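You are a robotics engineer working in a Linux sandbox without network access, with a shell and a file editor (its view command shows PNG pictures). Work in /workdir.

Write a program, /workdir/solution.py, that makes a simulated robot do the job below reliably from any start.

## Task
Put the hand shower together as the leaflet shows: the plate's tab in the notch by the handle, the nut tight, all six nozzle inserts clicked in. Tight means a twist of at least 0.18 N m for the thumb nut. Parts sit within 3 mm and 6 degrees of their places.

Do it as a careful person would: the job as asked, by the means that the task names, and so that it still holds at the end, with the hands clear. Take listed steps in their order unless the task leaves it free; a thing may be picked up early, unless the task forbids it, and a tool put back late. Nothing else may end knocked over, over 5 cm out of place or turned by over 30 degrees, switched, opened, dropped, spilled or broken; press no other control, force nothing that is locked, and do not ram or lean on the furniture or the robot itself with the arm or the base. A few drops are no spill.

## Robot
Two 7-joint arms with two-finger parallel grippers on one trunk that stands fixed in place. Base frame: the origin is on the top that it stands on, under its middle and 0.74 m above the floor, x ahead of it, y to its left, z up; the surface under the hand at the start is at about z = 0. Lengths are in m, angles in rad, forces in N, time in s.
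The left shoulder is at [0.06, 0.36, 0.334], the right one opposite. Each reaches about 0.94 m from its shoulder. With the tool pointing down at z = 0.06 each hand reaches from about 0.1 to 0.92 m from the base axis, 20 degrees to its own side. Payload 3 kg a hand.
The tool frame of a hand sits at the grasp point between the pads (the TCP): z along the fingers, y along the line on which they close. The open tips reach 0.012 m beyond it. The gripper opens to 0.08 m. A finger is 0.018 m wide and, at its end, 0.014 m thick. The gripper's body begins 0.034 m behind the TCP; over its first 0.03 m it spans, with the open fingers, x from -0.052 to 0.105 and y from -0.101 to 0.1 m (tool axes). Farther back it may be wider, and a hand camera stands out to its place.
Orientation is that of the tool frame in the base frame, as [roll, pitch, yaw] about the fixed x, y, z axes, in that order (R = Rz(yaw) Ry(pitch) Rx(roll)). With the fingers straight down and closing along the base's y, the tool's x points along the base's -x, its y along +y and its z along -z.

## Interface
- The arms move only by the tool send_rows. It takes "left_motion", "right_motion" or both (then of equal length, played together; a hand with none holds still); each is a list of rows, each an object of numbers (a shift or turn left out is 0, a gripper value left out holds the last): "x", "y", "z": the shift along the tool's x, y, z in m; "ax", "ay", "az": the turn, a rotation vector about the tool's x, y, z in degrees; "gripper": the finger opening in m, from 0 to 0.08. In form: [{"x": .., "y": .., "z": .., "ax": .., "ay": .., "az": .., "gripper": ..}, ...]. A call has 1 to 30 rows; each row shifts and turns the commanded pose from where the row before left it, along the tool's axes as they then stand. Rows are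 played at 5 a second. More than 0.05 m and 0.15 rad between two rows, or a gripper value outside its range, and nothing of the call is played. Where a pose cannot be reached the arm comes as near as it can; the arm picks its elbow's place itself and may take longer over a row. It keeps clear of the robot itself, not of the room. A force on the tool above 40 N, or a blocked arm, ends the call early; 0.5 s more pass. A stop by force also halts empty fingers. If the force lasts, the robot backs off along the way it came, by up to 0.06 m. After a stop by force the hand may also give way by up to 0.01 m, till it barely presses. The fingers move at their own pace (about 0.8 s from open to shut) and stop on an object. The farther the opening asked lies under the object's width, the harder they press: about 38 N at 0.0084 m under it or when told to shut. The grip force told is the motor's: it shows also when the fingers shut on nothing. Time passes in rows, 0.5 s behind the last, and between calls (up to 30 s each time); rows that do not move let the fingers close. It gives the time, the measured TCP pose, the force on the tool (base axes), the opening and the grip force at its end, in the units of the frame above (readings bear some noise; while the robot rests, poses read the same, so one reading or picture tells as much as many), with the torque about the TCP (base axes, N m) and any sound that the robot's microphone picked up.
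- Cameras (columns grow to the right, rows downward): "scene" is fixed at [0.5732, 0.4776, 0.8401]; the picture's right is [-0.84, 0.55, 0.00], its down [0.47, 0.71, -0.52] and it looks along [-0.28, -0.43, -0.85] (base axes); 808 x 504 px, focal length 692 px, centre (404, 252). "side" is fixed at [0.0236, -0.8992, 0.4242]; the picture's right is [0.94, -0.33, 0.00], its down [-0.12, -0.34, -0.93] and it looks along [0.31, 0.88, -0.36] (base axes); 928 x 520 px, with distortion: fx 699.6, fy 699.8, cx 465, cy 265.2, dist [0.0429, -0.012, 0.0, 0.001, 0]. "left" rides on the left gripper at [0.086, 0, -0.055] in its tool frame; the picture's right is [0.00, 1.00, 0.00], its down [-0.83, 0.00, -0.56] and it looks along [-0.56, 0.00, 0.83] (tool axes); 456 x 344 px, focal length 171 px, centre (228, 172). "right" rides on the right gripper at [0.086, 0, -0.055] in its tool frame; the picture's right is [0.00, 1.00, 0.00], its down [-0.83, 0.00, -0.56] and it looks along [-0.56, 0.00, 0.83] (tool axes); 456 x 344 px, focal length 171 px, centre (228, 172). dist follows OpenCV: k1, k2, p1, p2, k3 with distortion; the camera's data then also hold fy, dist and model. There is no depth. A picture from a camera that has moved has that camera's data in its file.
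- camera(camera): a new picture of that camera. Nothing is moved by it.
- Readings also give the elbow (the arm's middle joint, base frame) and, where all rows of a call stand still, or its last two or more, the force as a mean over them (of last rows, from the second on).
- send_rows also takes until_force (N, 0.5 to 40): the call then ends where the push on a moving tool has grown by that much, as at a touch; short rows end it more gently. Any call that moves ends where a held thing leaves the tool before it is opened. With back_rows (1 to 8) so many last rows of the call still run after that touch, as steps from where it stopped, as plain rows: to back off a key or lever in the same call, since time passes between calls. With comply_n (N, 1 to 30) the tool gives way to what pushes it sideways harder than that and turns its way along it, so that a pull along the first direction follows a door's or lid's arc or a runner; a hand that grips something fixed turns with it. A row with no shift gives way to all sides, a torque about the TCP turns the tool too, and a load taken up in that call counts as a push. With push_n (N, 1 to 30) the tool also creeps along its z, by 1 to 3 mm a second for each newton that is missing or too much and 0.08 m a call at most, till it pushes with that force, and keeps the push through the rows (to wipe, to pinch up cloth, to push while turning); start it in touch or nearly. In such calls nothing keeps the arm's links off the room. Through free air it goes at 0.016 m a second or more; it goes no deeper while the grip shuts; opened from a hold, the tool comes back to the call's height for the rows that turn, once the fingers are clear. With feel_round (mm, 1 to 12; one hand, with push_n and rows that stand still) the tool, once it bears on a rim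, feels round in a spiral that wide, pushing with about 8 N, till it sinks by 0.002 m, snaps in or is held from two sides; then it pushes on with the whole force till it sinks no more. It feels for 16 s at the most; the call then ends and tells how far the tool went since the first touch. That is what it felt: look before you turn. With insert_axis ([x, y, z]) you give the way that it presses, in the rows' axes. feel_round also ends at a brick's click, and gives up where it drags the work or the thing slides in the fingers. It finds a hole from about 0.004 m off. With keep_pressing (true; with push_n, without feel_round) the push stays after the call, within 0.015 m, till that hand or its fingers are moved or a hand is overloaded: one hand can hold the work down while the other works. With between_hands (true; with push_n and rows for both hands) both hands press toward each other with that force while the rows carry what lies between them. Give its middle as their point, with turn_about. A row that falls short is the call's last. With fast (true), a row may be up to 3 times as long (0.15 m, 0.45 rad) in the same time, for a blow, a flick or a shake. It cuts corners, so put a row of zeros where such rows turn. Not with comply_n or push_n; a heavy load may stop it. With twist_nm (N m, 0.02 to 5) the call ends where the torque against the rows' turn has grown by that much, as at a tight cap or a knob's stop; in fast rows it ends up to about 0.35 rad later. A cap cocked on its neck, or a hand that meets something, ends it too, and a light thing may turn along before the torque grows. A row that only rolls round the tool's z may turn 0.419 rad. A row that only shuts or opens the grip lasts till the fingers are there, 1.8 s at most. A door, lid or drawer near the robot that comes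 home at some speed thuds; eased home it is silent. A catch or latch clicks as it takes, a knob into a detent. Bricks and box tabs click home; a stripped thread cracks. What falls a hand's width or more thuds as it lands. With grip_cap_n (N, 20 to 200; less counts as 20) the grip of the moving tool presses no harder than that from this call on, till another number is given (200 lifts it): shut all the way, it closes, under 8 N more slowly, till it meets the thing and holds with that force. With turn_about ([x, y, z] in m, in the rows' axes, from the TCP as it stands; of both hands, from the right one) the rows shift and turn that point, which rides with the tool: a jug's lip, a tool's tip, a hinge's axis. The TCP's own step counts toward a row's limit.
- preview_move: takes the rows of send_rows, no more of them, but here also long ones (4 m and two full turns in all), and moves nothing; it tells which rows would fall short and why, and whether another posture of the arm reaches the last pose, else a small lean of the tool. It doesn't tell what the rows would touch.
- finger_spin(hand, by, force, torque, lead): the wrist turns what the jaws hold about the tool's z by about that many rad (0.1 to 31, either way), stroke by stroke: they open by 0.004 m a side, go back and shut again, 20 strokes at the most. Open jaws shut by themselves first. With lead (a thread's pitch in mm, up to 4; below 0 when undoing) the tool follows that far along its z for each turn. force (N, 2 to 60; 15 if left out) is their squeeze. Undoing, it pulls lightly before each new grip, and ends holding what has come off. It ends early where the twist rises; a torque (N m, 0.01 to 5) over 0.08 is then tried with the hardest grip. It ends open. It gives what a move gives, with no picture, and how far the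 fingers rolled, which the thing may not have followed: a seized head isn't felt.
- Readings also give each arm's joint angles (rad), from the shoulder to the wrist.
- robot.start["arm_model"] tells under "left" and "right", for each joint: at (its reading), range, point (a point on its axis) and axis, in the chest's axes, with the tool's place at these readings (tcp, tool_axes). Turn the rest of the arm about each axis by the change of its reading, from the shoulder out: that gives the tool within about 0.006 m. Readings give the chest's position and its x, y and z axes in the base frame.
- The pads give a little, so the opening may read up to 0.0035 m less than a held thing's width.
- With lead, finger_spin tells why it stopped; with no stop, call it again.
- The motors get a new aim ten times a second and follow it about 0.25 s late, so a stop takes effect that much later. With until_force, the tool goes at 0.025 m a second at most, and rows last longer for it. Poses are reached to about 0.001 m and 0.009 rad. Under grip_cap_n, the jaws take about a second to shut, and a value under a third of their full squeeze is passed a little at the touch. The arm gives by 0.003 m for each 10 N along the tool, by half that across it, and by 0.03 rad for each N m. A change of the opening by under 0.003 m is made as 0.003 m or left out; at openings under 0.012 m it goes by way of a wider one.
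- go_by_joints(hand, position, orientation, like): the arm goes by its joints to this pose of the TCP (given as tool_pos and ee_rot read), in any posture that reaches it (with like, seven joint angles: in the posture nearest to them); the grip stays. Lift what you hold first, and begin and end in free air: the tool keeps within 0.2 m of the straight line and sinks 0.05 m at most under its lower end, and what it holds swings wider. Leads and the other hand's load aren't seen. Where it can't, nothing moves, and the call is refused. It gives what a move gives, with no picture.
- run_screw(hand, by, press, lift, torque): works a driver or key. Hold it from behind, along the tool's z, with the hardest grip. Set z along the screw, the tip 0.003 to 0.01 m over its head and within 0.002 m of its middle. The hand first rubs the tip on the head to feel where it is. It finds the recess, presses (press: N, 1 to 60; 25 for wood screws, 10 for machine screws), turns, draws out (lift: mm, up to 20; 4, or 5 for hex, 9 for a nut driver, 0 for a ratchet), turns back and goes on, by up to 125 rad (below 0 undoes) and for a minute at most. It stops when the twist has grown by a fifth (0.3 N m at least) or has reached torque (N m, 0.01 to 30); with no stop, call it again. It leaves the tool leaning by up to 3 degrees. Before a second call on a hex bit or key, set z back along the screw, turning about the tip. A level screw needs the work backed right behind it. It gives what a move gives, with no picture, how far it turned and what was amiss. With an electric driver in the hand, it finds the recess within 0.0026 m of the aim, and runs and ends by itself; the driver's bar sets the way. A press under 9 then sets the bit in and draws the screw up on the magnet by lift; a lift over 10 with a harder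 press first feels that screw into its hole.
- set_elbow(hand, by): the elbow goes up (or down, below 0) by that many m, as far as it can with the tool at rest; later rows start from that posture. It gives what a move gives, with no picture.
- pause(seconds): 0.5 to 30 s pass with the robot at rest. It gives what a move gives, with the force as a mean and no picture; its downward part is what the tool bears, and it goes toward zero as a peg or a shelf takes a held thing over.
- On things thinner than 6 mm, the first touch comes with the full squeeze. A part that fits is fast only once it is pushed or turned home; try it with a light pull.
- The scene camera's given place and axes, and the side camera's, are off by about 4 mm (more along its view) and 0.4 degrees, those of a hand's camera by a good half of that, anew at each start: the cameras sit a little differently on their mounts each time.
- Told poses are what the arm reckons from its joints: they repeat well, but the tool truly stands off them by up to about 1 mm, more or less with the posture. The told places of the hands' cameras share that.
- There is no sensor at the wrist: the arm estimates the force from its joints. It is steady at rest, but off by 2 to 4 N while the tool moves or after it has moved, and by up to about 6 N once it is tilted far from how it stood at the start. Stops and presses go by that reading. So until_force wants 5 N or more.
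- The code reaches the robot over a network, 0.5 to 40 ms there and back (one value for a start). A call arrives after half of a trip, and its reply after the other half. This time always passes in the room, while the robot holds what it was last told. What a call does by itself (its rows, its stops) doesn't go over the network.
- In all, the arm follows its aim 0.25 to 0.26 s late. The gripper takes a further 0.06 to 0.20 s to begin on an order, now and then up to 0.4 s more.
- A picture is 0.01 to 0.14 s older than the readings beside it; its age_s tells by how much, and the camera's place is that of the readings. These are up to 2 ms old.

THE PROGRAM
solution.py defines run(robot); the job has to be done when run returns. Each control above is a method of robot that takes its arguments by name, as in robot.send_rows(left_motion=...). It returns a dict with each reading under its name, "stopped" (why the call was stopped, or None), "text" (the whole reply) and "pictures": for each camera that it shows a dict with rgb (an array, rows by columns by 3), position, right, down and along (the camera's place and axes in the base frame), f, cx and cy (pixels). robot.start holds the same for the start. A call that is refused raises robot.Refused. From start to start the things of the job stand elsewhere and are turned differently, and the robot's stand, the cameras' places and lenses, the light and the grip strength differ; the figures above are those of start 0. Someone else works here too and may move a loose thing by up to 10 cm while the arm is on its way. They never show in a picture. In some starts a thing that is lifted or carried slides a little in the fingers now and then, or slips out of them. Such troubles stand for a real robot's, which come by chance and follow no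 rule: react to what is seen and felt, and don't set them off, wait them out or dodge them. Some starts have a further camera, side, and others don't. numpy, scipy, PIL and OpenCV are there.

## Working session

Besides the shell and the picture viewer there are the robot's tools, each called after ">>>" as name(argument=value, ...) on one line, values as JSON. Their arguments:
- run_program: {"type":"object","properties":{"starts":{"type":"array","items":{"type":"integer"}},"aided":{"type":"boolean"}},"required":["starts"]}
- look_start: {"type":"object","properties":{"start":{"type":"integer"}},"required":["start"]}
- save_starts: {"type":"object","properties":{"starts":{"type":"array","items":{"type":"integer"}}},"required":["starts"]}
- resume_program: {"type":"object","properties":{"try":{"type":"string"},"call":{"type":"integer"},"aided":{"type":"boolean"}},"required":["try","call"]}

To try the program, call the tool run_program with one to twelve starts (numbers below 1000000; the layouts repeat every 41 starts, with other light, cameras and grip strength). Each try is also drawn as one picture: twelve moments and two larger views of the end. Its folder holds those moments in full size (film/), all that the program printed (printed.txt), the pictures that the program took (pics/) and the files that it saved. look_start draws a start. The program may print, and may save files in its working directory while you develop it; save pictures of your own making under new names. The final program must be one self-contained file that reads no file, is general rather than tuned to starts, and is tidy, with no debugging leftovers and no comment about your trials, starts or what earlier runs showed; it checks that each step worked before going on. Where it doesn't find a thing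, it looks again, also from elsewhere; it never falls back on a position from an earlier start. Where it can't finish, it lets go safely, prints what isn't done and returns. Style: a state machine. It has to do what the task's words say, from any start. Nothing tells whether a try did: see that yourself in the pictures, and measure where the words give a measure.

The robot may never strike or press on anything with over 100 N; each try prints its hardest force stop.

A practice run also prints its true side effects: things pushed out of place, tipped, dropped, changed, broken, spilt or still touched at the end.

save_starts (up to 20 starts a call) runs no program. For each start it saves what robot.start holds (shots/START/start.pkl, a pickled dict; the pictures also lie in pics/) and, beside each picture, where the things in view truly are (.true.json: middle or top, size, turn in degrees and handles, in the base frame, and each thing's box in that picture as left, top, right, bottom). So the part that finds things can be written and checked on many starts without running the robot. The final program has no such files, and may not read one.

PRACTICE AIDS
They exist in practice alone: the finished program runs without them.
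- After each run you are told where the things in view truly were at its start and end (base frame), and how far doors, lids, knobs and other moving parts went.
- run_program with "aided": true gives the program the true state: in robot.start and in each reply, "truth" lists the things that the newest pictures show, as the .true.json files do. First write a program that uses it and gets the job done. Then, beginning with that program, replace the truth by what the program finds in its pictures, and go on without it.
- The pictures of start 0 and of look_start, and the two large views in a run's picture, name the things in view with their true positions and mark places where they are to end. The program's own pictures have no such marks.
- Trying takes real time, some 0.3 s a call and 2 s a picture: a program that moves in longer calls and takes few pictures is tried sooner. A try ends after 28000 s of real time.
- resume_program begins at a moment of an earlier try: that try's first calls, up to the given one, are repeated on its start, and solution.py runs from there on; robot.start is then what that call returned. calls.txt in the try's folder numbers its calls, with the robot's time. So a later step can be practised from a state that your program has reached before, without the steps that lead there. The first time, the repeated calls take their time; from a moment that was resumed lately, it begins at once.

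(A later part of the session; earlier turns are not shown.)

```bash
cd /workdir; sed -n 1,400p src/d_job.py
```

```text
# ----------------------------------------------------------------------------------------- job

HEADINGS = np.radians(np.arange(0, 360, 15))
LEANS = np.radians([0, 10, 18, 25, 30])
TURNING_LEANS = np.radians([-25, 52])       # the farthest that the hand can lean either way on the table
WORK_SPOT = np.array([0.30, 0.11, 0.0])     # both arms reach the head and its handle here
MEETING = np.array([0.33, 0.0, 0.19])       # where a part passes from hand to hand
PARKING = {'left': np.array([0.40, 0.42, 0.33]), 'right': np.array([0.36, -0.60, 0.33])}
SURVEY_SPOTS = {'left': [(0.33, 0.28), (0.27, 0.1), (0.27, -0.07), (0.27, -0.24)],
                'right': [(0.33, 0.2), (0.29, 0.03), (0.28, -0.14), (0.33, -0.31), (0.3, -0.5)]}
NUT_PITCH, NUT_TURNS = 0.00125, 5.6
NUT_TORQUE = 0.3
INSERT_PROUD = 0.0065       # an insert that stands higher over its seat is not in its hole

# How the load sits in the hand: its foot in the tool frame, its yaw from the heading, the hand's lean.
Hold = namedtuple('Hold', 'point yaw lean')


def grasp_pose(part, point, heading, lean=0.0):
    """The tool pose that holds a part standing at point; with no part, the fingertips end just over point."""
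    hold, depth = (part.hold, 0.016) if part else (0.013, 0.004)
    tips = 0.012 * (np.cos(lean) - 1) + 0.009 * abs(np.sin(lean))
    return point + (hold + tips) * UP - depth * np.sin(lean) * ray(heading), pointing_down(heading, lean)


def grasp_route(part, point):
    """For a heading and a lean: the pose to look from, one just short of the grasp, and the grasp."""
    def route(choice):
        heading, lean = choice
        grasp = grasp_pose(part, point, heading, lean)
        return [(clear_of(grasp), pointing_down(heading, 0.5 * lean)), backed(grasp, 0.03), grasp]
    return route


def stray_routes(part, lie, to_turn, tries):
    """Routes to a dropped part, with their choices, the best first: across its level diameter, deep
    between the pads and in their middle. Every third try begins with the other directions."""
    yaws = [lie.yaw] if np.sin(lie.tilt) > 0.25 else HEADINGS
    ways = [[(yaw + k * np.pi, to_turn * TURNING_LEANS[k]) for yaw in yaws for k in (0, 1)],
            list(product(HEADINGS, [0.0])), list(product(HEADINGS, [-0.4, 0.5]))]
    shifts = 0, 0.006, 0.009 + 0.3 * part.width / 2
    for choices, shift, depth in product(ways[tries % 3 == 0:], shifts, (0.009, 0.004, 0.001)):
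        foot = at_height(lie.middle, max(lie.middle[2] - depth, lie.floor, 0))
        yield lambda choice: grasp_route(None, foot + shift * ray(choice[0]))(choice), choices


def plate_routes(lie):
    """Routes to the boss of a dropped plate, with their choices: along its axis, else across its level diameter."""
    level = lie.yaw + np.radians([0, 20, -20, 180, 160, 200])
    for share, headings in ((1, HEADINGS), (0.5, level), (0, level), (-0.7, level)):
        def route(heading):
            axes = turn(2, lie.yaw) @ turn(1, share * lie.tilt) @ pointing_down(heading - lie.yaw)
            grasp = backed((lie.middle, axes), 0.006)
            return [(backed(grasp, 0.07)[0], pointing_down(heading)), backed(grasp, 0.03), grasp]
        yield route, headings


def view_pose(point, heading, height, slant):
    """The upright tool pose at this height whose camera sees point at this slant from straight down."""
    axes, camera_height = pointing_down(heading), height - CAMERA[2]
    camera = at_height(point, camera_height) + slant * (camera_height - point[2]) * ray(heading)
    return camera - axes @ CAMERA, axes


class Job:
    """The state machine. A state is a method that returns the next state. If it raises a Setback
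    instead, the hand draws back and the state is entered again."""

    MOST_SETBACKS = 15      # for one part

    def __init__(self, robot):
        readings = dict(robot.start)
        self.left, self.right = Arm(robot, 'left', readings), Arm(robot, 'right', readings)
        self.arm = self.right       # the arm at work
        self.to_fit = [DISC, ROTOR, PLATE, RING, NUT] + [INSERT] * 6
        self.empty_holes = list(range(6))
        self.places = {part: [] for part in self.to_fit}    # where loose parts were last seen
        self.strays = []            # points near which a dropped part may lie
        self.lost_at = WORK_SPOT    # where the hand was when it had the part no more
        self.head = None            # the axis of the body's head, and its handle's direction
        self.leaflet = None
        self.board = None           # in which the inserts stand
        self.in_hand = None         # the load's place in the tool frame
        self.nut_turns = 0.0
        self.secured = False        # whether the present nut is tight, or the insert has clicked
        self.tries = 0              # to grasp a stray, or to fit the load
        self.setbacks = 0
        self.random = np.random.default_rng(0)

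    def run(self):
        state = self.start
        while state:
            try:
                state = state()
            except Setback as setback:
                self.set_back(f'{state.__name__}: {setback}')
                self.attempt(self.arm.draw_back)
            if state and self.setbacks > self.MOST_SETBACKS:
                state = self.give_up

    def set_back(self, reason):
        print(reason)
        self.setbacks += 1

    @property
    def part(self):
        return self.to_fit[0]

    # -- states

    def start(self):
        for arm in (self.left, self.right):
            point, axes = arm.pose
            height = max(point[2], 0.32)
            arm.move((at_height(point, height), axes), 0.005)
            arm.move((np.array([min(point[0], 0.36), point[1], height]), axes), 0.005)
        self.hand_work_to(self.left)
        return self.survey_table

    def survey_table(self):
        views = self.survey([DISC, ROTOR, PLATE, RING])
        self.leaflet = find_leaflet(views) or self.leaflet
        self.head = next(iter(scan(views, BODY_SHAPE)), self.head)
        if not (self.head and self.leaflet):
            raise Setback('the shower body or the leaflet is not in sight')
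        return self.calibrate_left

    def calibrate_left(self):
        if not self.search(PLATE):
            return self.survey_table
        self.places[PLATE] = [self.calibrate(PLATE.shape, self.places[PLATE].pop())]
        return self.pick

    def pick(self):
        part = self.part
        if part is NUT and not self.places[NUT]:
            return self.fetch_nut
        if part is NUT and not self.right.gripping:
            return self.hold_handle
        self.hand_work_to(self.right if part is INSERT else self.left)
        if not self.search(part):
            return self.fetch_stray
        grasps = self.upright_grasps()
        if not grasps:
            return self.fetch_nut if part is NUT else self.lift_out
        return self.take(grasps, then=self.put_in_hole if part is INSERT else self.put_on_stud)

    def lift_out(self):
        """Take a part that has to go elsewhere first, with the hand and the lean that reach it."""
        part = self.part
        if not self.search(part):
            return self.fetch_stray
        for arm in (self.arm, self.other_arm):
            self.hand_work_to(arm).open(part.width + 0.02)
            self.prepare(leave_out=part)
            for lean in np.roll(LEANS, -self.setbacks):
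                grasps = self.ranked(grasp_route(part, self.places[part][0].point), product(HEADINGS, (lean, -lean)))
                if grasps:
                    return self.take(grasps, then=self.set_down)
        raise OutOfReach(f'the {part.name} is out of reach')

    def fetch_stray(self):
        """Take up a dropped part and bring it to a free spot. If it lies on its side or head there,
        it is taken with the hand leaning one way, to be set down leaning the other."""
        part = self.part
        usual, other = (self.right, self.left) if part in (NUT, INSERT) else (self.left, self.right)
        self.hand_work_to(usual if self.setbacks % 9 < 7 else other).open(part.width + 0.008)
        views, lie = self.find_stray()
        if not lie:
            return self.check
        place = Place(at_height(lie.middle, 0), lie.yaw)
        if lie.tilt < 0.2 and lie.floor < 0.004 and part is INSERT:
            self.prepare()
            route = grasp_route(part, place.point)
            grasps = self.ranked(route, product(HEADINGS, [0.0]))
            if grasps:
                self.grasp(route(self.enter(route, options=grasps)), place)
                return self.put_in_hole
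        elif lie.tilt < 0.2 and lie.floor < 0.004:
            self.places[part] = scan(views, part.shape)
            if self.places[part]:
                return self.pick
        to_turn = part is not PLATE and apart(lie.middle, self.free_spot()) < 0.05
        self.grasp(self.go_over_stray(lie, to_turn), place, within=0.01)
        self.set_back(f'the {part.name} lay tilted by {np.degrees(lie.tilt):.0f} degrees')
        turned = to_turn and abs(self.in_hand.lean) > 0.1
        self.in_hand = self.in_hand._replace(lean=turned * (TURNING_LEANS.sum() - self.in_hand.lean))
        return self.set_down_stray

    def turn_over(self):
        """Pass a part that is upside down to the other hand, which takes it from the opposite side."""
        part, (foot, _, lean) = self.part, self.in_hand
        giver, taker = (self.left, self.right) if self.left.load else (self.right, self.left)
        if not giver.load:
            self.hand_work_to(self.other_arm)
            return self.check
        heading = bearing(taker.planner.shoulder - giver.planner.shoulder)

        def offer(roll):
            axes = pointing_down(heading, np.pi / 2) @ turn(2, roll) @ turn(1, lean)
            return MEETING - axes @ foot, axes

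        def grip(roll):
            axes = pointing_down(heading + np.pi, np.pi / 2) @ turn(2, roll)
            return MEETING + (part.hold - part.height) * ray(heading), axes

        self.arm = taker
        taker.draw_back()
        taker.open(part.width + 0.02)
        self.prepare()
        roll = self.enter(lambda roll: [backed(grip(roll), 0.1)], np.radians([45, -45]))
        self.arm = giver
        self.prepare()
        self.enter(lambda roll: [offer(roll)], [roll])
        taker.move(backed(grip(roll), 0.03))
        taken = not taker.feel(grip(roll)) and taker.shut(part.width)
        (giver if taken else taker).open(part.width + 0.02)
        self.attempt(lambda: taker.move(backed(grip(roll), 0.1), 0.005))
        if not taken:
            raise Setback(f'the {taker.hand} hand does not get the {part.name}')
        taker.load, self.in_hand = part, Hold(np.array([0, 0, part.hold]), 0.0, 0.0)
        self.attempt(self.park)
        self.arm = taker
        self.set_back(f'the {part.name} lay upside down')
        return self.set_down

    def set_down(self):
        if not self.arm.load:
            return self.check
        place = self.lay_down()
        self.setbacks += 1
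        if self.part is INSERT:
            return self.fetch_stray
        self.places[self.part].insert(0, place)
        return self.pick

    def set_down_stray(self):
        """Lay a stray down pointing along the table, where the hand has room to lean over it."""
        if not self.arm.load:
            return self.check
        self.lay_down(np.radians([75, 90, 105, 255, 270, 285]) - self.in_hand.yaw)
        return self.fetch_stray

    def put_on_stud(self):
        arm, part = self.arm, self.part
        if not arm.load:
            return self.check
        self.tries += 1
        if self.tries > 2:
            return self.set_down
        seat = self.line_up()
        if part is NUT:
            seat, self.nut_turns = raised(seat, NUT_TURNS * NUT_PITCH), 0.0
        self.lower_to(seat, 0.0025 if part is NUT else 0.009)
        if part is NUT:
            return self.screw_down
        arm.let_go()
        return self.check

    def check(self):
        """Look whether the present part sits where it belongs."""
        part, self.lost_at, self.tries = self.part, self.arm.pose[0], 0
        view = self.attempt(lambda: self.find_head(self.head_shape(with_part=True)))
        marks, enough = part.fitted or part.shape.marks[:1], 0.65 if part is INSERT else 0.8
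        if not view or view.match(marks, self.seat_point(), self.head.yaw, 0.9).min() < enough:
            self.set_back(f'the {part.name} is not in its place')
            self.strays = []
            return self.fetch_stray
        if part in (NUT, INSERT) and not self.secured:
            return self.grip_again if part is NUT else self.press_home
        print(f'{part.name} fitted')
        self.to_fit.pop(0)
        self.setbacks, self.secured = 0, False
        if part is INSERT:
            self.empty_holes.pop(0)
        return self.finish if not self.to_fit else self.slide_body if part is RING else self.pick

    def slide_body(self):
        """Draw the body by its ring to where both arms reach it; the handle trails behind."""
        arm = self.hand_work_to(self.left)
        self.find_head()
        onward = np.clip(self.head.point[1] + 0.08 - WORK_SPOT[1], 0, 0.16)     # a second slide goes farther
        spot = WORK_SPOT + onward * np.array([0.5, 1, 0])

        def route(heading):
            grip, end = (grasp_pose(RING, at_height(point, RING.seat), heading) for point in (self.head.point, spot))
            return [view_pose(self.head.point, heading, 0.14, 0.2), raised(grip, 0.04), grip, end, raised(end, 0.04)]

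        arm.open(RING.width + 0.02)
        self.prepare(leave_out='head')
        heading = self.enter(route, HEADINGS)
        self.see_head()
        _, above, grip, end, _ = route(heading)
        arm.move(above, 0.001)
        if arm.feel(grip) or not arm.shut(RING.width):
            raise Setback('no grip on the spray ring')
        arm.play(arm.rows_to([end], 0.008))
        self.head = Place(at_height(arm.pose[0], 0), self.head.yaw)
        arm.let_go()
        return self.calibrate_right

    def calibrate_right(self):
        self.hand_work_to(self.right)
        self.find_head()
        self.head = self.calibrate(self.head_shape(), self.head)
        return self.pick

    def fetch_nut(self):
        """The right hand brings the nut to where the left can take it."""
        self.hand_work_to(self.right)
        self.survey([NUT, INSERT])
        return self.lift_out

    def hold_handle(self):
        arm = self.hand_work_to(self.right)
        self.find_head()
        point, along = self.head

        def route(choice):
            side, lean = choice
            axes = pointing_down(along + side * np.pi, lean if side else -lean)
            grip = at_height(point + 0.165 * ray(along), 0.022), axes
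            return [(clear_of(grip), axes), backed(grip, 0.04), grip]

        arm.open(0.055)
        self.prepare(leave_out='head', also=[Post(point, 0.125, 0.085, 0.4)])
        grips = self.ranked(route, [(side, lean) for side in (0, 1) for lean in (0.45, 0.52, 0.6, 0.9, 1.0)])
        if not grips:
            self.set_back('the handle is out of reach')
            return self.slide_body
        self.prepare(leave_out='head')
        _, near, grip = route(self.enter(route, options=grips))
        arm.move(near)
        if arm.feel(grip) or not arm.shut(HANDLE_WIDTH):
            raise Setback('no grip on the handle')
        self.arm = self.left
        return self.pick if self.places[NUT] else self.grip_again

    def screw_down(self):
        """Turn the nut stroke by stroke in a light grip, till it bears the twist of a firm one."""
        arm = self.arm
        if not arm.is_down:
            return self.put_on_stud
        arm.load, start = None, arm.pose
        while self.nut_turns < 2 * NUT_TURNS:
            if not arm.shut(NUT.width, 20):
                raise Setback('the thumb nut is not between the fingers')
            sink = NUT_PITCH / 15 if arm.pose[0][2] > NUT.seat + NUT.hold + 0.001 else 0
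            resisted = arm.play([{'az': 24, 'z': sink}] * 6, twist_nm=0.2)['stopped']
            self.roll_back(start)
            if resisted or self.nut_turns > NUT_TURNS + 0.4:
                if all(self.bears_twist(start, rows) for rows in (25, 8, 8)):
                    if self.nut_turns < NUT_TURNS - 1.2:
                        raise Setback('the thumb nut jams')
                    self.secured = True
                    arm.let_go()
                    return self.check
        self.nut_turns = NUT_TURNS
        raise Setback('the thumb nut does not get tight')

    def put_in_hole(self):
        arm = self.arm
        if not arm.load:
            return self.check
        self.tries += 1
        if self.tries > 2:
            return self.set_down
        seat = self.line_up()
        self.lower_to(seat, INSERT_PROUD)
        arm.press(22)
        arm.let_go()
        self.secured = arm.clicked
        return self.check

    def press_home(self):
        """Press with shut fingers on an insert that is in its hole, but has not clicked."""
        arm = self.arm
        arm.open(0.004)
        self.prepare(leave_out='head')
        heading = self.enter(self.fit_route(), self.fit_headings())
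        self.see_head()
        top = self.seat_point() + (INSERT.height + 0.012) * UP, pointing_down(heading)
        arm.move(raised(top, 0.015), 0.0006)
        arm.feel(raised(top, -0.002), 8)
        if arm.pose[0][2] < top[0][2] + INSERT_PROUD:
            arm.press(24)
        arm.draw_back()
        if not arm.clicked:
            self.set_back('the insert does not click')
            self.strays = [self.head.point]
            return self.fetch_stray
        self.secured = True
        return self.check

    def grip_again(self):
        """Take hold of a nut that is on the stud, but not yet tight."""
        arm = self.arm
        if arm is self.right or not self.right.gripping:
```

```bash
cd /workdir; sed -n 401,790p src/d_job.py
```

```text
            return self.hold_handle
        arm.open(NUT.width + 0.009)
        self.prepare(leave_out='head')
        heading = self.enter(self.fit_route(), self.fit_headings())
        self.see_head()
        grip = raised(grasp_pose(NUT, self.seat_point(), heading), 0.004)
        arm.move(raised(grip, 0.03), 0.0006)
        if arm.feel(grip) or not arm.shut(NUT.width):
            raise Setback('no grip on the thumb nut')
        return self.screw_down

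    def finish(self):
        self.park()
        print('The hand shower is put together.')

    def give_up(self):
        if self.arm.load:
            self.attempt(self.lay_down)
        if self.arm.load:
            self.attempt(lambda: self.arm.feel((at_height(self.arm.pose[0], 0.016), self.arm.pose[1]), 6))
        for self.arm in (self.arm, self.other_arm):
            self.attempt(self.arm.let_go)
            self.attempt(self.park)
        print('Not done:', ', '.join(part.name for part in self.to_fit) or 'parking the arms')

    # -- moving

    @property
    def other_arm(self):
        return self.right if self.arm is self.left else self.left

    @staticmethod
    def attempt(action):
        try:
            return action()
        except Setback as setback:
            print(setback)

    def hand_work_to(self, arm):
        if arm is not self.arm:
            self.park()
            self.arm = arm
        arm.draw_back()
        return arm

    def roll_back(self, start):
        """Open from the nut and roll back to the start of the stroke, which is counted."""
        angle = gap(start, self.arm.pose)[1]
        self.arm.open(NUT.width + 0.009, then=[{'az': -np.degrees(angle) / 7}] * 7)
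        self.nut_turns += angle / (2 * np.pi)

    def bears_twist(self, start, rows):
        """Whether the nut, firmly gripped and slowly turned, stops the hand within so many rows."""
        stopped = self.arm.shut(NUT.width, 30) and self.arm.play([{'az': 2}] * rows, twist_nm=NUT_TORQUE)['stopped']
        self.roll_back(start)
        return stopped

    def body_solids(self):
        if not self.head:
            return []
        point, yaw = self.head
        return [Post(point, 0.056, 0, 0.035 if PLATE in self.to_fit else 0.05), Post(point, 0.017, 0, 0.06),
                Box(at_height(point + 0.13 * ray(yaw), 0.016), (0.075, 0.014, 0.016), turn(2, yaw))]

    def filled_holes(self):
        point, yaw = self.head
        return [point + HOLE_CIRCLE * ray(yaw + angle) for angle in HOLE_ANGLES[:6 - len(self.empty_holes)]]

    def known_inserts(self):
        """Columns round the inserts that are fitted or wait their turn."""
        points = self.filled_holes() + [place.point for place in self.places[INSERT]]
        return [Post(point, 0.013, -1, 1) for point in points]

    def head_solids(self):
        """The body in more detail, with the parts that are fitted to it, all a little smaller than they are."""
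        point = self.head.point
        fitted = [(part, point) for part in (DISC, ROTOR, PLATE, RING, NUT) if part not in self.to_fit]
        fitted += [(INSERT, hole) for hole in self.filled_holes()]
        solids = [Post(point, 0.005, 0, 0.056), Post(point, 0.05, 0, 0.012), Post(point, 0.056, 0, 0.035, 0.0505)]
        solids += [post for part, axis in fitted for post in posts(part, at_height(axis, part.seat))]
        handle = self.body_solids()[-1]
        return [post._replace(radius=post.radius - 0.002, top=post.top - 0.001) for post in solids] + [handle]

    def loose_solids(self, leave_out=None):
        """The parts that wait their turn, and the inserts' board."""
        solids = [post for part, places in self.places.items() if part is not leave_out
                  for place in places for post in posts(part, place.point)]
        return solids + [self.board] if self.board and leave_out is not INSERT else solids

    def room_solids(self):
        return FIXTURES + [leaflet_box(self.leaflet)] + self.other_arm.planner.base

    def prepare(self, leave_out=None, also=()):
        """Tell the planner of the arm at work what is in the way now."""
        arm, other = self.arm, self.other_arm
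        obstacles = self.room_solids() + self.loose_solids(leave_out) + list(also)
        if leave_out != 'head':
            obstacles += self.body_solids()
        centres, radii = other.planner.balls(other.q[None])
        arm.planner.obstacles, arm.planner.other_arm = obstacles, (centres[0], radii)
        arm.planner.opening, arm.planner.load_radius = arm.width, arm.load.radius if arm.load else 0

    def ranked(self, route, choices):
        """(cost, choice, first posture) for the choices whose route the arm can follow."""
        choices = list(choices)
        found = self.arm.planner.rank([route(choice) for choice in choices], self.arm.q)
        return [(cost, choices[k], q) for k, (cost, q) in found.items()]

    def enter(self, route, choices=None, options=None):
        """Travel to the start of the easiest route; after setbacks, others get their turn."""
        options = options or self.ranked(route, choices)
        chance = self.random.uniform(0, 0.3 * min(self.setbacks, 5), len(options))
        for k in np.argsort([option[0] for option in options] + chance)[:4]:
            _, choice, q = options[k]
            first, *rest = route(choice)
            try:
                self.arm.travel(first, q)
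            except OutOfReach:
                continue
            if not rest or self.arm.reaches(rest):
                return choice
        raise OutOfReach(f'the {self.arm.hand} arm finds no way there')

    def enter_first(self, routes):
        """Travel to the start of the first of these routes that has a choice in reach; gives its poses."""
        for route, choices in routes:
            with suppress(OutOfReach):
                return route(self.enter(route, choices))
        raise OutOfReach(f'the {self.arm.hand} arm finds no way there')

    def park(self):
        self.prepare()
        self.enter(lambda heading: [(PARKING[self.arm.hand], pointing_down(heading))], HEADINGS)

    def upright_grasps(self):
        """The ways to take the part from straight above. The plate has to end with its tab at the handle."""
        part, place = self.part, self.places[self.part][0]
        self.arm.open(part.width + 0.02)
        self.prepare(leave_out=part)
        grasps = self.ranked(grasp_route(part, place.point), [(heading, 0.0) for heading in HEADINGS])
        if part is not PLATE or not grasps:
            return grasps
        self.prepare(leave_out='head')
        turned = [heading + self.head.yaw - place.yaw for _, (heading, _), _ in grasps]
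        onward = self.arm.planner.rank([self.fit_route()(heading) for heading in turned], self.arm.q)
        return [(grasps[k][0] + cost, *grasps[k][1:]) for k, (cost, _) in onward.items()]

    def fit_route(self):
        """For a heading: the pose to look at the head from, and the way down to the part's seat."""
        def route(heading):
            seat = grasp_pose(self.part, self.seat_point(), heading)
            look = view_pose(self.head.point, heading, *((0.18, 0.1) if self.part is PLATE else (0.15, 0.15)))
            poses = [look, raised(seat, 0.065 - self.part.seat), seat]
            if self.part is NUT:
                poses += [(seat[0], pointing_down(heading + swing)) for swing in (0.5, -0.6, -1.8, -3.0)]
            return poses
        return route

    def fit_headings(self):
        """The plate's tab has to meet the notch; by an insert, the fingers have room only along the rim."""
        if self.part is PLATE:
            return [self.head.yaw - self.in_hand.yaw]
        if self.part is INSERT:
            return self.head.yaw + HOLE_ANGLES[self.empty_holes[0]] + np.array([0, np.pi])
        return HEADINGS

    def take(self, grasps, then):
        """Grasp the present part after a close look at it, and lift it; gives the state to go on with."""
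        arm, part, expected = self.arm, self.part, self.places[self.part][0]
        self.prepare(leave_out=part)
        choice = self.enter(grasp_route(part, expected.point), options=grasps)
        view = arm.look()
        place = sight(view, part.shape, expected, 0.025)
        if not place:
            self.places[part].pop(0)
            raise Setback(f'the {part.name} is no longer there')
        self.places[part][0] = place
        if apart(place.point, expected.point) > 0.012:
            raise Setback(f'the {part.name} has moved')
        self.grasp(grasp_route(part, place.point)(choice), place)
        self.places[part].pop(0)
        upside_down = part is NUT and view.pit(place.point + part.height * UP) > 0.08
        return self.turn_over if upside_down else then

    def go_over_stray(self, lie, to_turn):
        """Travel to the best route to a dropped part for which one of the arms has room; gives that route."""
        part, self.tries = self.part, self.tries + 1
        for arm in (self.arm, self.other_arm):
            self.hand_work_to(arm).open(part.width + (0.02 if part is PLATE else 0.008))
            self.prepare(leave_out='head', also=self.head_solids())
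            routes = plate_routes(lie) if part is PLATE else stray_routes(part, lie, to_turn, self.tries)
            with suppress(OutOfReach):
                return self.enter_first(routes)
        raise OutOfReach(f'there is no room for the fingers by the {part.name}')

    def grasp(self, route, place, within=0.0025):
        arm, part, (_, near, grasp) = self.arm, self.part, route
        heading, lean = heading_and_lean(grasp[1])
        arm.move(near, 0.0006)
        arm.feel(grasp)
        point, axes = arm.pose
        if gap(arm.pose, grasp)[0] > within:
            raise Setback(f'the fingers do not get round the {part.name}')
        if not arm.shut(part.width):
            raise Setback(f'no grip on the {part.name}: the fingers are {arm.width:.3f} apart')
        arm.load, arm.clicked, self.tries = part, False, 0
        self.in_hand = Hold((place.point - point) @ axes * (1, 0, 1), place.yaw - heading, lean)
        self.attempt(arm.lift)
        self.attempt(arm.draw_back)     # in case the part has slipped out on the way up

    def free_spot(self):
        """A spot on the table that is easy to reach, with room all round."""
        self.prepare()
        near = WORK_SPOT + ((0.06, -0.24, 0) if self.part is INSERT else (0.08, 0.08, 0))
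        spots = grid(near, 0.16, 0.02)
        room = np.min([obstacle.distance(spots + 0.005 * UP) for obstacle in self.arm.planner.obstacles], axis=0)
        return spots[np.argmax(np.minimum(room, self.part.radius + 0.06) - 0.1 * np.linalg.norm(spots - near, axis=1))]

    def lay_down(self, *best_headings):
        """Put the load on the free spot; gives its place there."""
        arm, spot = self.arm, self.free_spot()
        ways = product(self.in_hand.lean * np.array([1, 0.7, 0]), (*best_headings, HEADINGS))
        down = self.enter_first((grasp_route(None, spot), product(headings, [lean])) for lean, headings in ways)[-1]
        arm.move(raised(down, 0.028))
        arm.feel(raised(down, 0.001), 6, step=0.002)
        self.strays = [spot]
        arm.let_go()
        return Place(spot, heading_and_lean(down[1])[0] + self.in_hand.yaw)

    def line_up(self):
        """Bring the load just over its seat after a look at the head; gives the tool's pose at the seat."""
        arm, part = self.arm, self.part
        self.prepare(leave_out='head')
        heading = self.enter(self.fit_route(), self.fit_headings())
        yaw_before = self.head.yaw
        self.see_head()
        axes = pointing_down(heading + self.head.yaw - yaw_before)
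        seat = self.seat_point() - axes @ self.in_hand.point, axes
        arm.move(raised(seat, 0.072 - part.seat))
        arm.move(raised(seat, part.entry + 0.009 - part.seat), 0.0003)
        return seat

    def lower_to(self, seat, within):
        """Lower the load to its seat; where it catches on the way, feel round for the opening."""
        arm = self.arm
        for attempt in range(3):
            if attempt < 2:
                arm.feel(raised(seat, -0.003), 8)
            else:
                arm.play([{}] * 3, push_n=8, feel_round=3)
            if arm.clicked or arm.pose[0][2] < seat[0][2] + within:
                return
        raise Setback(f'the {self.part.name} does not go down')

    # -- looking

    def head_shape(self, with_part=False):
        """How the head looks now, or once the present part is in its place."""
        if PLATE in self.to_fit[with_part:]:
            return BODY_SHAPE
        if self.part is PLATE:
            return plate_shape(0.04, self.empty_holes, HANDLE, STUD)
        return plate_shape(0.04, self.empty_holes[with_part and self.part is INSERT:], HANDLE)

    def seat_point(self):
        point = at_height(self.head.point, self.part.seat)
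        if self.part is INSERT:
            return point + HOLE_CIRCLE * ray(self.head.yaw + HOLE_ANGLES[self.empty_holes[0]])
        return point

    def look_at(self, point, height, slant, headings=HEADINGS):
        self.prepare()
        self.enter(lambda heading: [view_pose(point, heading, height, slant)], headings)
        return self.arm.look()

    def looks_at(self, point, height, slant, heading_sets, most):
        """Views of a point, one for each set of headings that is in reach."""
        views = []
        for headings in heading_sets:
            if len(views) < most:
                with suppress(OutOfReach):
                    views.append(self.look_at(point, height, slant, headings))
        return views

    def looks_round(self, point, height):
        """Views of a point from two to four sides; close to the arm's base, from higher and farther out."""
        outward = ray(bearing(point - self.arm.planner.shoulder))
        for out in (0, 0.04, 0.08):
            views = self.looks_at(point + out * outward, height + out, 0.55, HEADINGS.reshape(4, -1)[:, :4], most=4)
            if len(views) > 1:
                return views
        return []

    def survey(self, parts=(), spots=None):
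        """Look over this arm's side of the table; after setbacks, from other places and directions."""
        views, spread = [], min(self.setbacks, 3)
        for spot in spots or SURVEY_SPOTS[self.arm.hand]:
            spot = at_height(spot[:2] + spread * self.random.uniform(-0.025, 0.025, 2), 0)
            across = np.pi / 2 + spread * self.random.uniform(-0.3, 0.3) + np.array([0, np.pi, 0.4, np.pi - 0.4])
            views += self.looks_at(spot, 0.22, 0.1 if self.arm.load is PLATE else 0.4, [across, HEADINGS], most=1)
        for part in parts:
            self.places[part] = scan(views, part.shape, INSERT_FOOT * (part is INSERT), self.to_fit.count(part),
                                     keep_off=self.body_solids())
        if len(self.places[INSERT]) >= 5:
            self.board = find_board(self.places[INSERT])
        return views

    def search(self, part):
        """Whether the part's place is known, after a new survey if need be."""
        if not self.places[part]:
            self.survey([part])
        if not self.places[part]:
            self.set_back(f'the {part.name} is not in sight')
        return bool(self.places[part])

    def find_stray(self):
        """Views of the dropped part from all round, and how it lies: on the table, the board or the head."""
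        part, found = self.part, []
        bases = [Post(arm.planner.shoulder, 0.12, 0, 0.1) for arm in (self.left, self.right)]
        known = self.room_solids() + bases + self.known_inserts()
        if not self.strays:
            places = scan(self.survey(), blob(part), most=3, keep_off=known + self.body_solids())
            points = [place.point for place in places if apart(place.point, self.head.point) > 0.06]
            self.strays = sorted(points + [self.head.point], key=lambda point: apart(point, self.lost_at))
        while self.strays and not any(lie.score > 0.8 for _, lie in found):
            near, reach = self.strays.pop(0), 0.03
            on_head = apart(near, self.head.point) <= 0.06
            if on_head:
                view = self.attempt(self.find_head)
                near, reach = self.head.point, 0.075
                if part is PLATE and view and view.match(DISC.shape.marks[:1], at_height(near, DISC.seat)) > 0.8:
                    known.append(Post(near, 0.04, 0, 1))    # the disc shows, so the plate is not over it
            views = self.looks_round(near, 0.045 + reach + part.radius)
            solids = self.head_solids() + self.loose_solids()
            if views:
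                found.append((views, how_it_lies(views, part, near, reach, solids, keep_off=known)))
            if views and on_head and part is NUT:
                off_plate = [Post(near, 0.026, 0, 1), Post(near, 1, -1, 0.04)]
                lie = how_it_lies(views, NUT_ON_PLATE, near, 0.06, solids, keep_off=off_plate)
                found += [(views, lie)] * int(lie.score > 0.78)
        views, lie = max(found, key=lambda fit: fit[1].score, default=([], None))
        self.strays = [at_height(lie.middle, 0)] if lie and lie.score > 0.8 else []
        return views, lie if lie and lie.score > 0.68 else None

    def see_head(self):
        """Measure the head from where the hand is; if it has moved, plans for its old place are void."""
        head = sight(self.arm.look(), self.head_shape(), self.head, 0.015)
        if not head:
            self.find_head()
            raise Setback('the shower head has moved')
        self.head = head

    def find_head(self, *other_shapes):
        """Look at the head from close by, after a search if it is not where it was; gives the view."""
        shapes = [*other_shapes, self.head_shape()]
        nearby = [self.head.point + (0, y, 0) for y in (-0.09, 0, 0.09)]
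        for spots in (None, nearby, SURVEY_SPOTS[self.arm.hand]):
            views = self.survey(spots=spots) if spots else []
            guess = next((place for shape in shapes for place in scan(views, shape)), self.head)
            view = self.look_at(guess.point, *((0.18, 0.1) if self.arm.load is PLATE else (0.14, 0.2)))
            for shape in shapes:
                head = sight(view, shape, guess, 0.015)
                if head:
                    self.head = head
                    return view
        raise Setback('the shower head is not in sight')

    def calibrate(self, shape, place):
        """Find how the camera sits on the hand from views all round the face plate; gives its place."""
        arm, views = self.arm, []
        for heading, height in ((np.pi, 0.25), (1.0, 0.12), (np.pi, 0.1), (-1.0, 0.12)):
            views.append(self.look_at(place.point, height, 0.25, heading + np.array([0, -0.3, 0.3, -0.6, 0.6])))
            seen = sight(views[-1], shape, place, 0.02)
            if not seen:
                raise Setback('the face plate is no longer there')
            arm.mount, place = fit_mount(views, shape, [place] * (len(views) - 1) + [seen])
        return place


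def run(robot):
    Job(robot).run()
```

```bash
cd /workdir; cat src/z_dev.py; cat dev/fk.sh dev/pa.sh dev/mk.sh; ls dev; cat src/t_plan.py src/t_stress.py
```

```text
# ---- development hooks
import sys, pickle, time, inspect, traceback, builtins
np.set_printoptions(precision=4, suppress=True, linewidth=200)
COUNT = [0]
LAST = {}
HOVER_LOOK = True


def log(*a):
    with open('x_dev.txt', 'a') as f:
        builtins.print(*a, file=f)


def print(*a):
    log('>>', *a)
    if 'fitted' not in str(a[0]) and not ('PLAN' in globals() and 'Not done' not in str(a[0])):
        builtins.print(*a)


def install(robot):
    real_camera = robot.camera

    def look(self):
        reply = real_camera(camera=self.hand)
        picture = reply['pictures'][self.hand]
        stack = [f.function for f in inspect.stack()[1:6] if f.function not in ('look_at', 'see_head')]
        e = dict(n=COUNT[0], hand=self.hand, pic=picture, pose=self.pose, width=self.width, stack=stack, q=self.q,
                 truth=reply.get('truth'), load=self.load and self.load.name, t=self.readings['t'], in_hand=JOB.in_hand and tuple(JOB.in_hand),
                 part=JOB.to_fit[0].name if JOB.to_fit else None, left=len(JOB.to_fit), mount=self.mount, head=JOB.head and tuple(JOB.head), empty=list(JOB.empty_holes))
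        with open('x_log.pkl', 'ab') as f:
            pickle.dump(e, f)
        log(f'      look {COUNT[0]} {stack[:2]} t={self.readings["t"]}')
        COUNT[0] += 1
        LAST['truth'] = reply.get('truth')
        if self.load and reply.get('truth') and JOB.in_hand:
            p, R = self.pose
            near = [t for t in reply['truth'] if t['name'] == self.load.name and t['centre'][2] > 0.045 and apart(t['centre'], p) < .02]
            for t in near:
                foot = np.array(t['centre']) - self.load.height / 2 * UP - (self.load is PLATE) * .0035 * ray(np.radians(t['yaw']))
                d = ((foot - p) @ R - JOB.in_hand.point) * 1e3
                dy = np.degrees(wrap(np.radians(t['yaw']) - heading_and_lean(R)[0] - JOB.in_hand.yaw)) * (self.load is PLATE)
                log('      SLID' if max(abs(d).max(), abs(dy), t['tilt']) > 1.8 else '      in hand', self.load.name, d.round(1), 'tilt', t['tilt'], 'dyaw', round(dy, 1), 'w', self.width)
        return View(picture, self.mount, self.load)
    Arm.look = look
    real_call = Arm.call

    def call(self, control, **arguments):
        before = self.readings.get('text')
        try:
            return real_call(self, control, **arguments)
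        except OutOfReach as e:
            log('      refused', control, str(e)[:50], self.hand, 'from', self.q.round(2), 'to', (np.array(arguments.get('like', 0)) * JOINT_SIGNS[self.hand]).round(2), self.pose[0], np.round(arguments.get('position', 0), 3), 'load', self.load and self.load.name)
            raise
        finally:
            text = self.readings.get('text') or ''
            if self.planner.obstacles:
                centres, radii = self.planner.balls(self.q[None])
                gaps = [(o.distance(centres) - radii).min() for o in self.planner.obstacles[:9]]
                if min(gaps) < 0.012 or self.planner.slack(self.q[None]).min() < -0.1:
                    log('      close', self.hand, control, int(np.argmin(gaps)), round(min(gaps), 3), self.q.round(2))
            if text is not before:
                notes = [l for l in text.split('\n') if l and not l.startswith(('left_', 'right_', 'chest', 't:', 'left joints', 'right joints', 'stops so far'))]
                special = {k: v for k, v in arguments.items() if k in ('until_force', 'push_n', 'feel_round')}
                if notes or special:
                    log('      note', self.hand, control, special, self.readings['t'], self.pose[0], self.readings[self.hand + '_force'], 'w', self.width, [n[:230] for n in notes])
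    Arm.call = call
    real_match = View.match

    def match(self, marks, points, yaws=0.0, unseen=0.4):
        r = real_match(self, marks, points, yaws, unseen)
        if unseen == 0.9 and sys._getframe(1).f_code.co_name == 'check':
            log('      CHECK', JOB.part.name, r.round(2))
        return r
    View.match = match
    global how_it_lies
    real_lies = how_it_lies

    def how_it_lies(views, part, near, reach, *more, **k):
        look = part.look
        lie = real_lies(views, part, near, reach, *more, **k)
        ts = sorted([t for t in LAST.get('truth') or [] if t['name'] == part.name], key=lambda t: apart(t['centre'], lie.middle))
        t = ts and ts[0]
        log(f'   LIE {COUNT[0] - len(views)}+{len(views)} {look} reach {reach} score {lie.score:.2f} at', (lie.middle * 1e3).round().astype(int), f'tilt {np.degrees(lie.tilt):.0f} yaw {np.degrees(lie.yaw):.0f}',
            t and f"| true off {((np.array(t['centre']) - lie.middle) * 1e3).round().astype(int)} tilt {t['tilt']} from head {apart(t['centre'], JOB.head.point) * 1e3:.0f}")
        with open('x_lies.pkl', 'ab') as f:
            pickle.dump(dict(n=COUNT[0] - len(views), count=len(views), part=part.name, look=look, near=near, reach=reach, to_fit=[p.name for p in JOB.to_fit]), f)
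        return lie
    real_over = Job.go_over_stray

    def go_over_stray(self, lie, leans):
        route = real_over(self, lie, leans)
        p, R = route[-1]
        h, l = np.degrees(heading_and_lean(R))
        log(f'   LIE grasp heading {h:.0f} lean {l:.0f} off', ((p - lie.middle) @ R * 1e3).round(), f'radial {np.degrees(bearing(lie.middle - self.head.point)):.0f}')
        return route
    Job.go_over_stray = go_over_stray
    real_line_up = Job.line_up

    def line_up(self):
        seat = real_line_up(self)
        log('      seat', seat[0])
        if HOVER_LOOK:
            self.arm.look()
        return seat
    Job.line_up = line_up
    for name in ('start survey_table calibrate_left pick lift_out fetch_stray turn_over set_down set_down_stray put_on_stud check slide_body calibrate_right fetch_nut '
                 'hold_handle screw_down put_in_hole press_home grip_again finish give_up').split():
        def wrap_state(f, name=name):
            def g(self):
                log(f'== {name} {self.to_fit[0].name if self.to_fit else ""} t={self.left.readings["t"]} cpu={time.process_time():.0f} turns={self.nut_turns:.2f}')
                return f(self)
            g.__name__ = name
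            return g
        if hasattr(Job, name):
            setattr(Job, name, wrap_state(getattr(Job, name)))


def run(robot):
    global JOB
    if not hasattr(Job, 'installed'):
        install(robot)
        Job.installed = True
    JOB = Job(robot)
    JOB.run()
cd /workdir; A=$(seq $1 2 $2); B=$(seq $(($1+1)) 2 $2)
(OMP_NUM_THREADS=1 python dev/fake.py $A > /tmp/fa.txt 2>&1 &  OMP_NUM_THREADS=1 python dev/fake.py $B > /tmp/fb.txt 2>&1; wait); cat /tmp/fa.txt /tmp/fb.txt | cut -c1-330
cd /workdir; A=$(seq $1 2 $2); B=$(seq $(($1+1)) 2 $2)
(OMP_NUM_THREADS=1 python dev/paths.py $A > /tmp/pa.txt 2>&1 &  OMP_NUM_THREADS=1 python dev/paths.py $B > /tmp/pb.txt 2>&1; wait); cat /tmp/pa.txt /tmp/pb.txt | sort -n > /tmp/p.txt
python3 - <<'F'
import numpy as np
L=open('/tmp/p.txt').read().strip().split('\n');A=[]
for l in L:
    try:A.append([float(x) for x in l.split()[:12]])
    except ValueError:print(l[:200])
    if '[' in l:print(l[:250])
A=np.array(A);np.set_printoptions(precision=2,suppress=True,linewidth=200)
print('      paths detours flips xmax zmax ymax ymin tilt cpu extra time')
for name,f in(('min',np.min),('med',np.median),('mean',np.mean),('max',np.max)):print(name,f(A[:,1:],axis=0))
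F
#!/bin/bash
# mk.sh dev|final [extra]
cd /workdir/src
case $1 in
 dev) cat a_motion.py b_vision.py c_arm.py d_job.py z_dev.py $2 > ../solution.py;;
 final) cat a_motion.py b_vision.py c_arm.py d_job.py > ../solution.py;;
esac
python3 -m py_compile ../solution.py
cal_left1.npy
e1.py
e2.py
e3.py
e4.py
e5.py
ed.py
edge.py
exp.sh
f1.py
f2.py
f3.py
f4.py
fake.py
fk.sh
g1.py
g2.py
geo.py
h1.py
h2.py
h3.py
h4.py
h5.py
h6.py
h7.py
h8.py
h9.py
k1.py
k10.py
k11.py
k12.py
k13.py
k14.py
k15.py
k16.py
k17.py
k2.py
k3.py
k4.py
k5.py
k6.py
k7.py
k8.py
k9.py
kin0.py
lib0.py
logs.py
m.png
m2.png
mk.sh
mont.py
p1.py
pa.sh
paths.py
pl.sh
resume.py
sc0.png
sc1.png
sc1.py
sc2.png
sc3.png
sheet.py
show.sh
sum.py
sum2.py
t1.py
t10.py
t11.py
t12.py
t2.py
t3.py
t4.py
t5.py
t6.py
t7.py
t8.py
t9.py
top.py
v0.py
v1.py
v2.py
v3.py
v4.py
v5.py
v6.py
v7.py
v8.py
vis.py


PLAN, SEED, STOP = {'nozzle insert': 'shswns'}, 7, False


def tamper(job):
    rng = np.random.default_rng(int(abs(job.left.pose[0][0]) * 1e4) + SEED)
    todo = {p: list(k) for p, k in PLAN.items()}
    for name in ('put_on_stud', 'put_in_hole'):
        def state(real=getattr(job, name)):
            arm, part = job.arm, job.part
            fresh = job.setbacks == 0 or todo.get(part.name) and part is not INSERT
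            if arm.load and todo.get(part.name) and fresh:
                kind = todo[part.name].pop(0)
                job.setbacks = 0
                here = arm.pose[0]
                if kind == 'f':
                    return job.turn_over
                if kind == 'h':      # on or by the head
                    spot = job.head.point + (rng.uniform(0.02, 0.085) + 0.04 * (part is PLATE)) * ray(rng.uniform(-3.14, 3.14))
                elif kind == 's':    # just over the stud
                    spot = job.seat_point() + rng.uniform(0.003 if part is INSERT else 0.008, 0.03) * ray(rng.uniform(-3.14, 3.14))
                elif kind == 'n':    # near where it was taken
                    spot = here + rng.uniform(0, 0.07) * ray(rng.uniform(-3.14, 3.14))
                else:                # on the way
                    spot = here + rng.uniform(0.2, 0.8) * (job.head.point - here) + rng.uniform(0, 0.05) * ray(rng.uniform(-3.14, 3.14))
                spot = at_height(spot, 0.093 if kind == 's' else rng.uniform(0.095, 0.15))
                job.prepare()
                try:
                    job.enter(lambda h: [(spot, pointing_down(h))], HEADINGS)
                except OutOfReach:
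                    pass
                log(f'#### drop {kind} of {part.name} at {arm.pose[0].round(3)} head {job.head.point.round(3)}')
                arm.load = None
                step = rng.normal(0, 0.006, 2) * (kind not in 'hs')
                arm.play([{'gripper': part.width + 0.012, 'x': step[0], 'y': step[1]}] + [{'x': step[0], 'y': step[1]}] * 2 + [{}] * 2)
            elif not any(todo.values()) and arm.load and STOP:
                return None
            return real()
        state.__name__ = name
        setattr(job, name, state)


def run(robot):
    global JOB
    install(robot)
    JOB = Job(robot)
    tamper(JOB)
    JOB.run()
```

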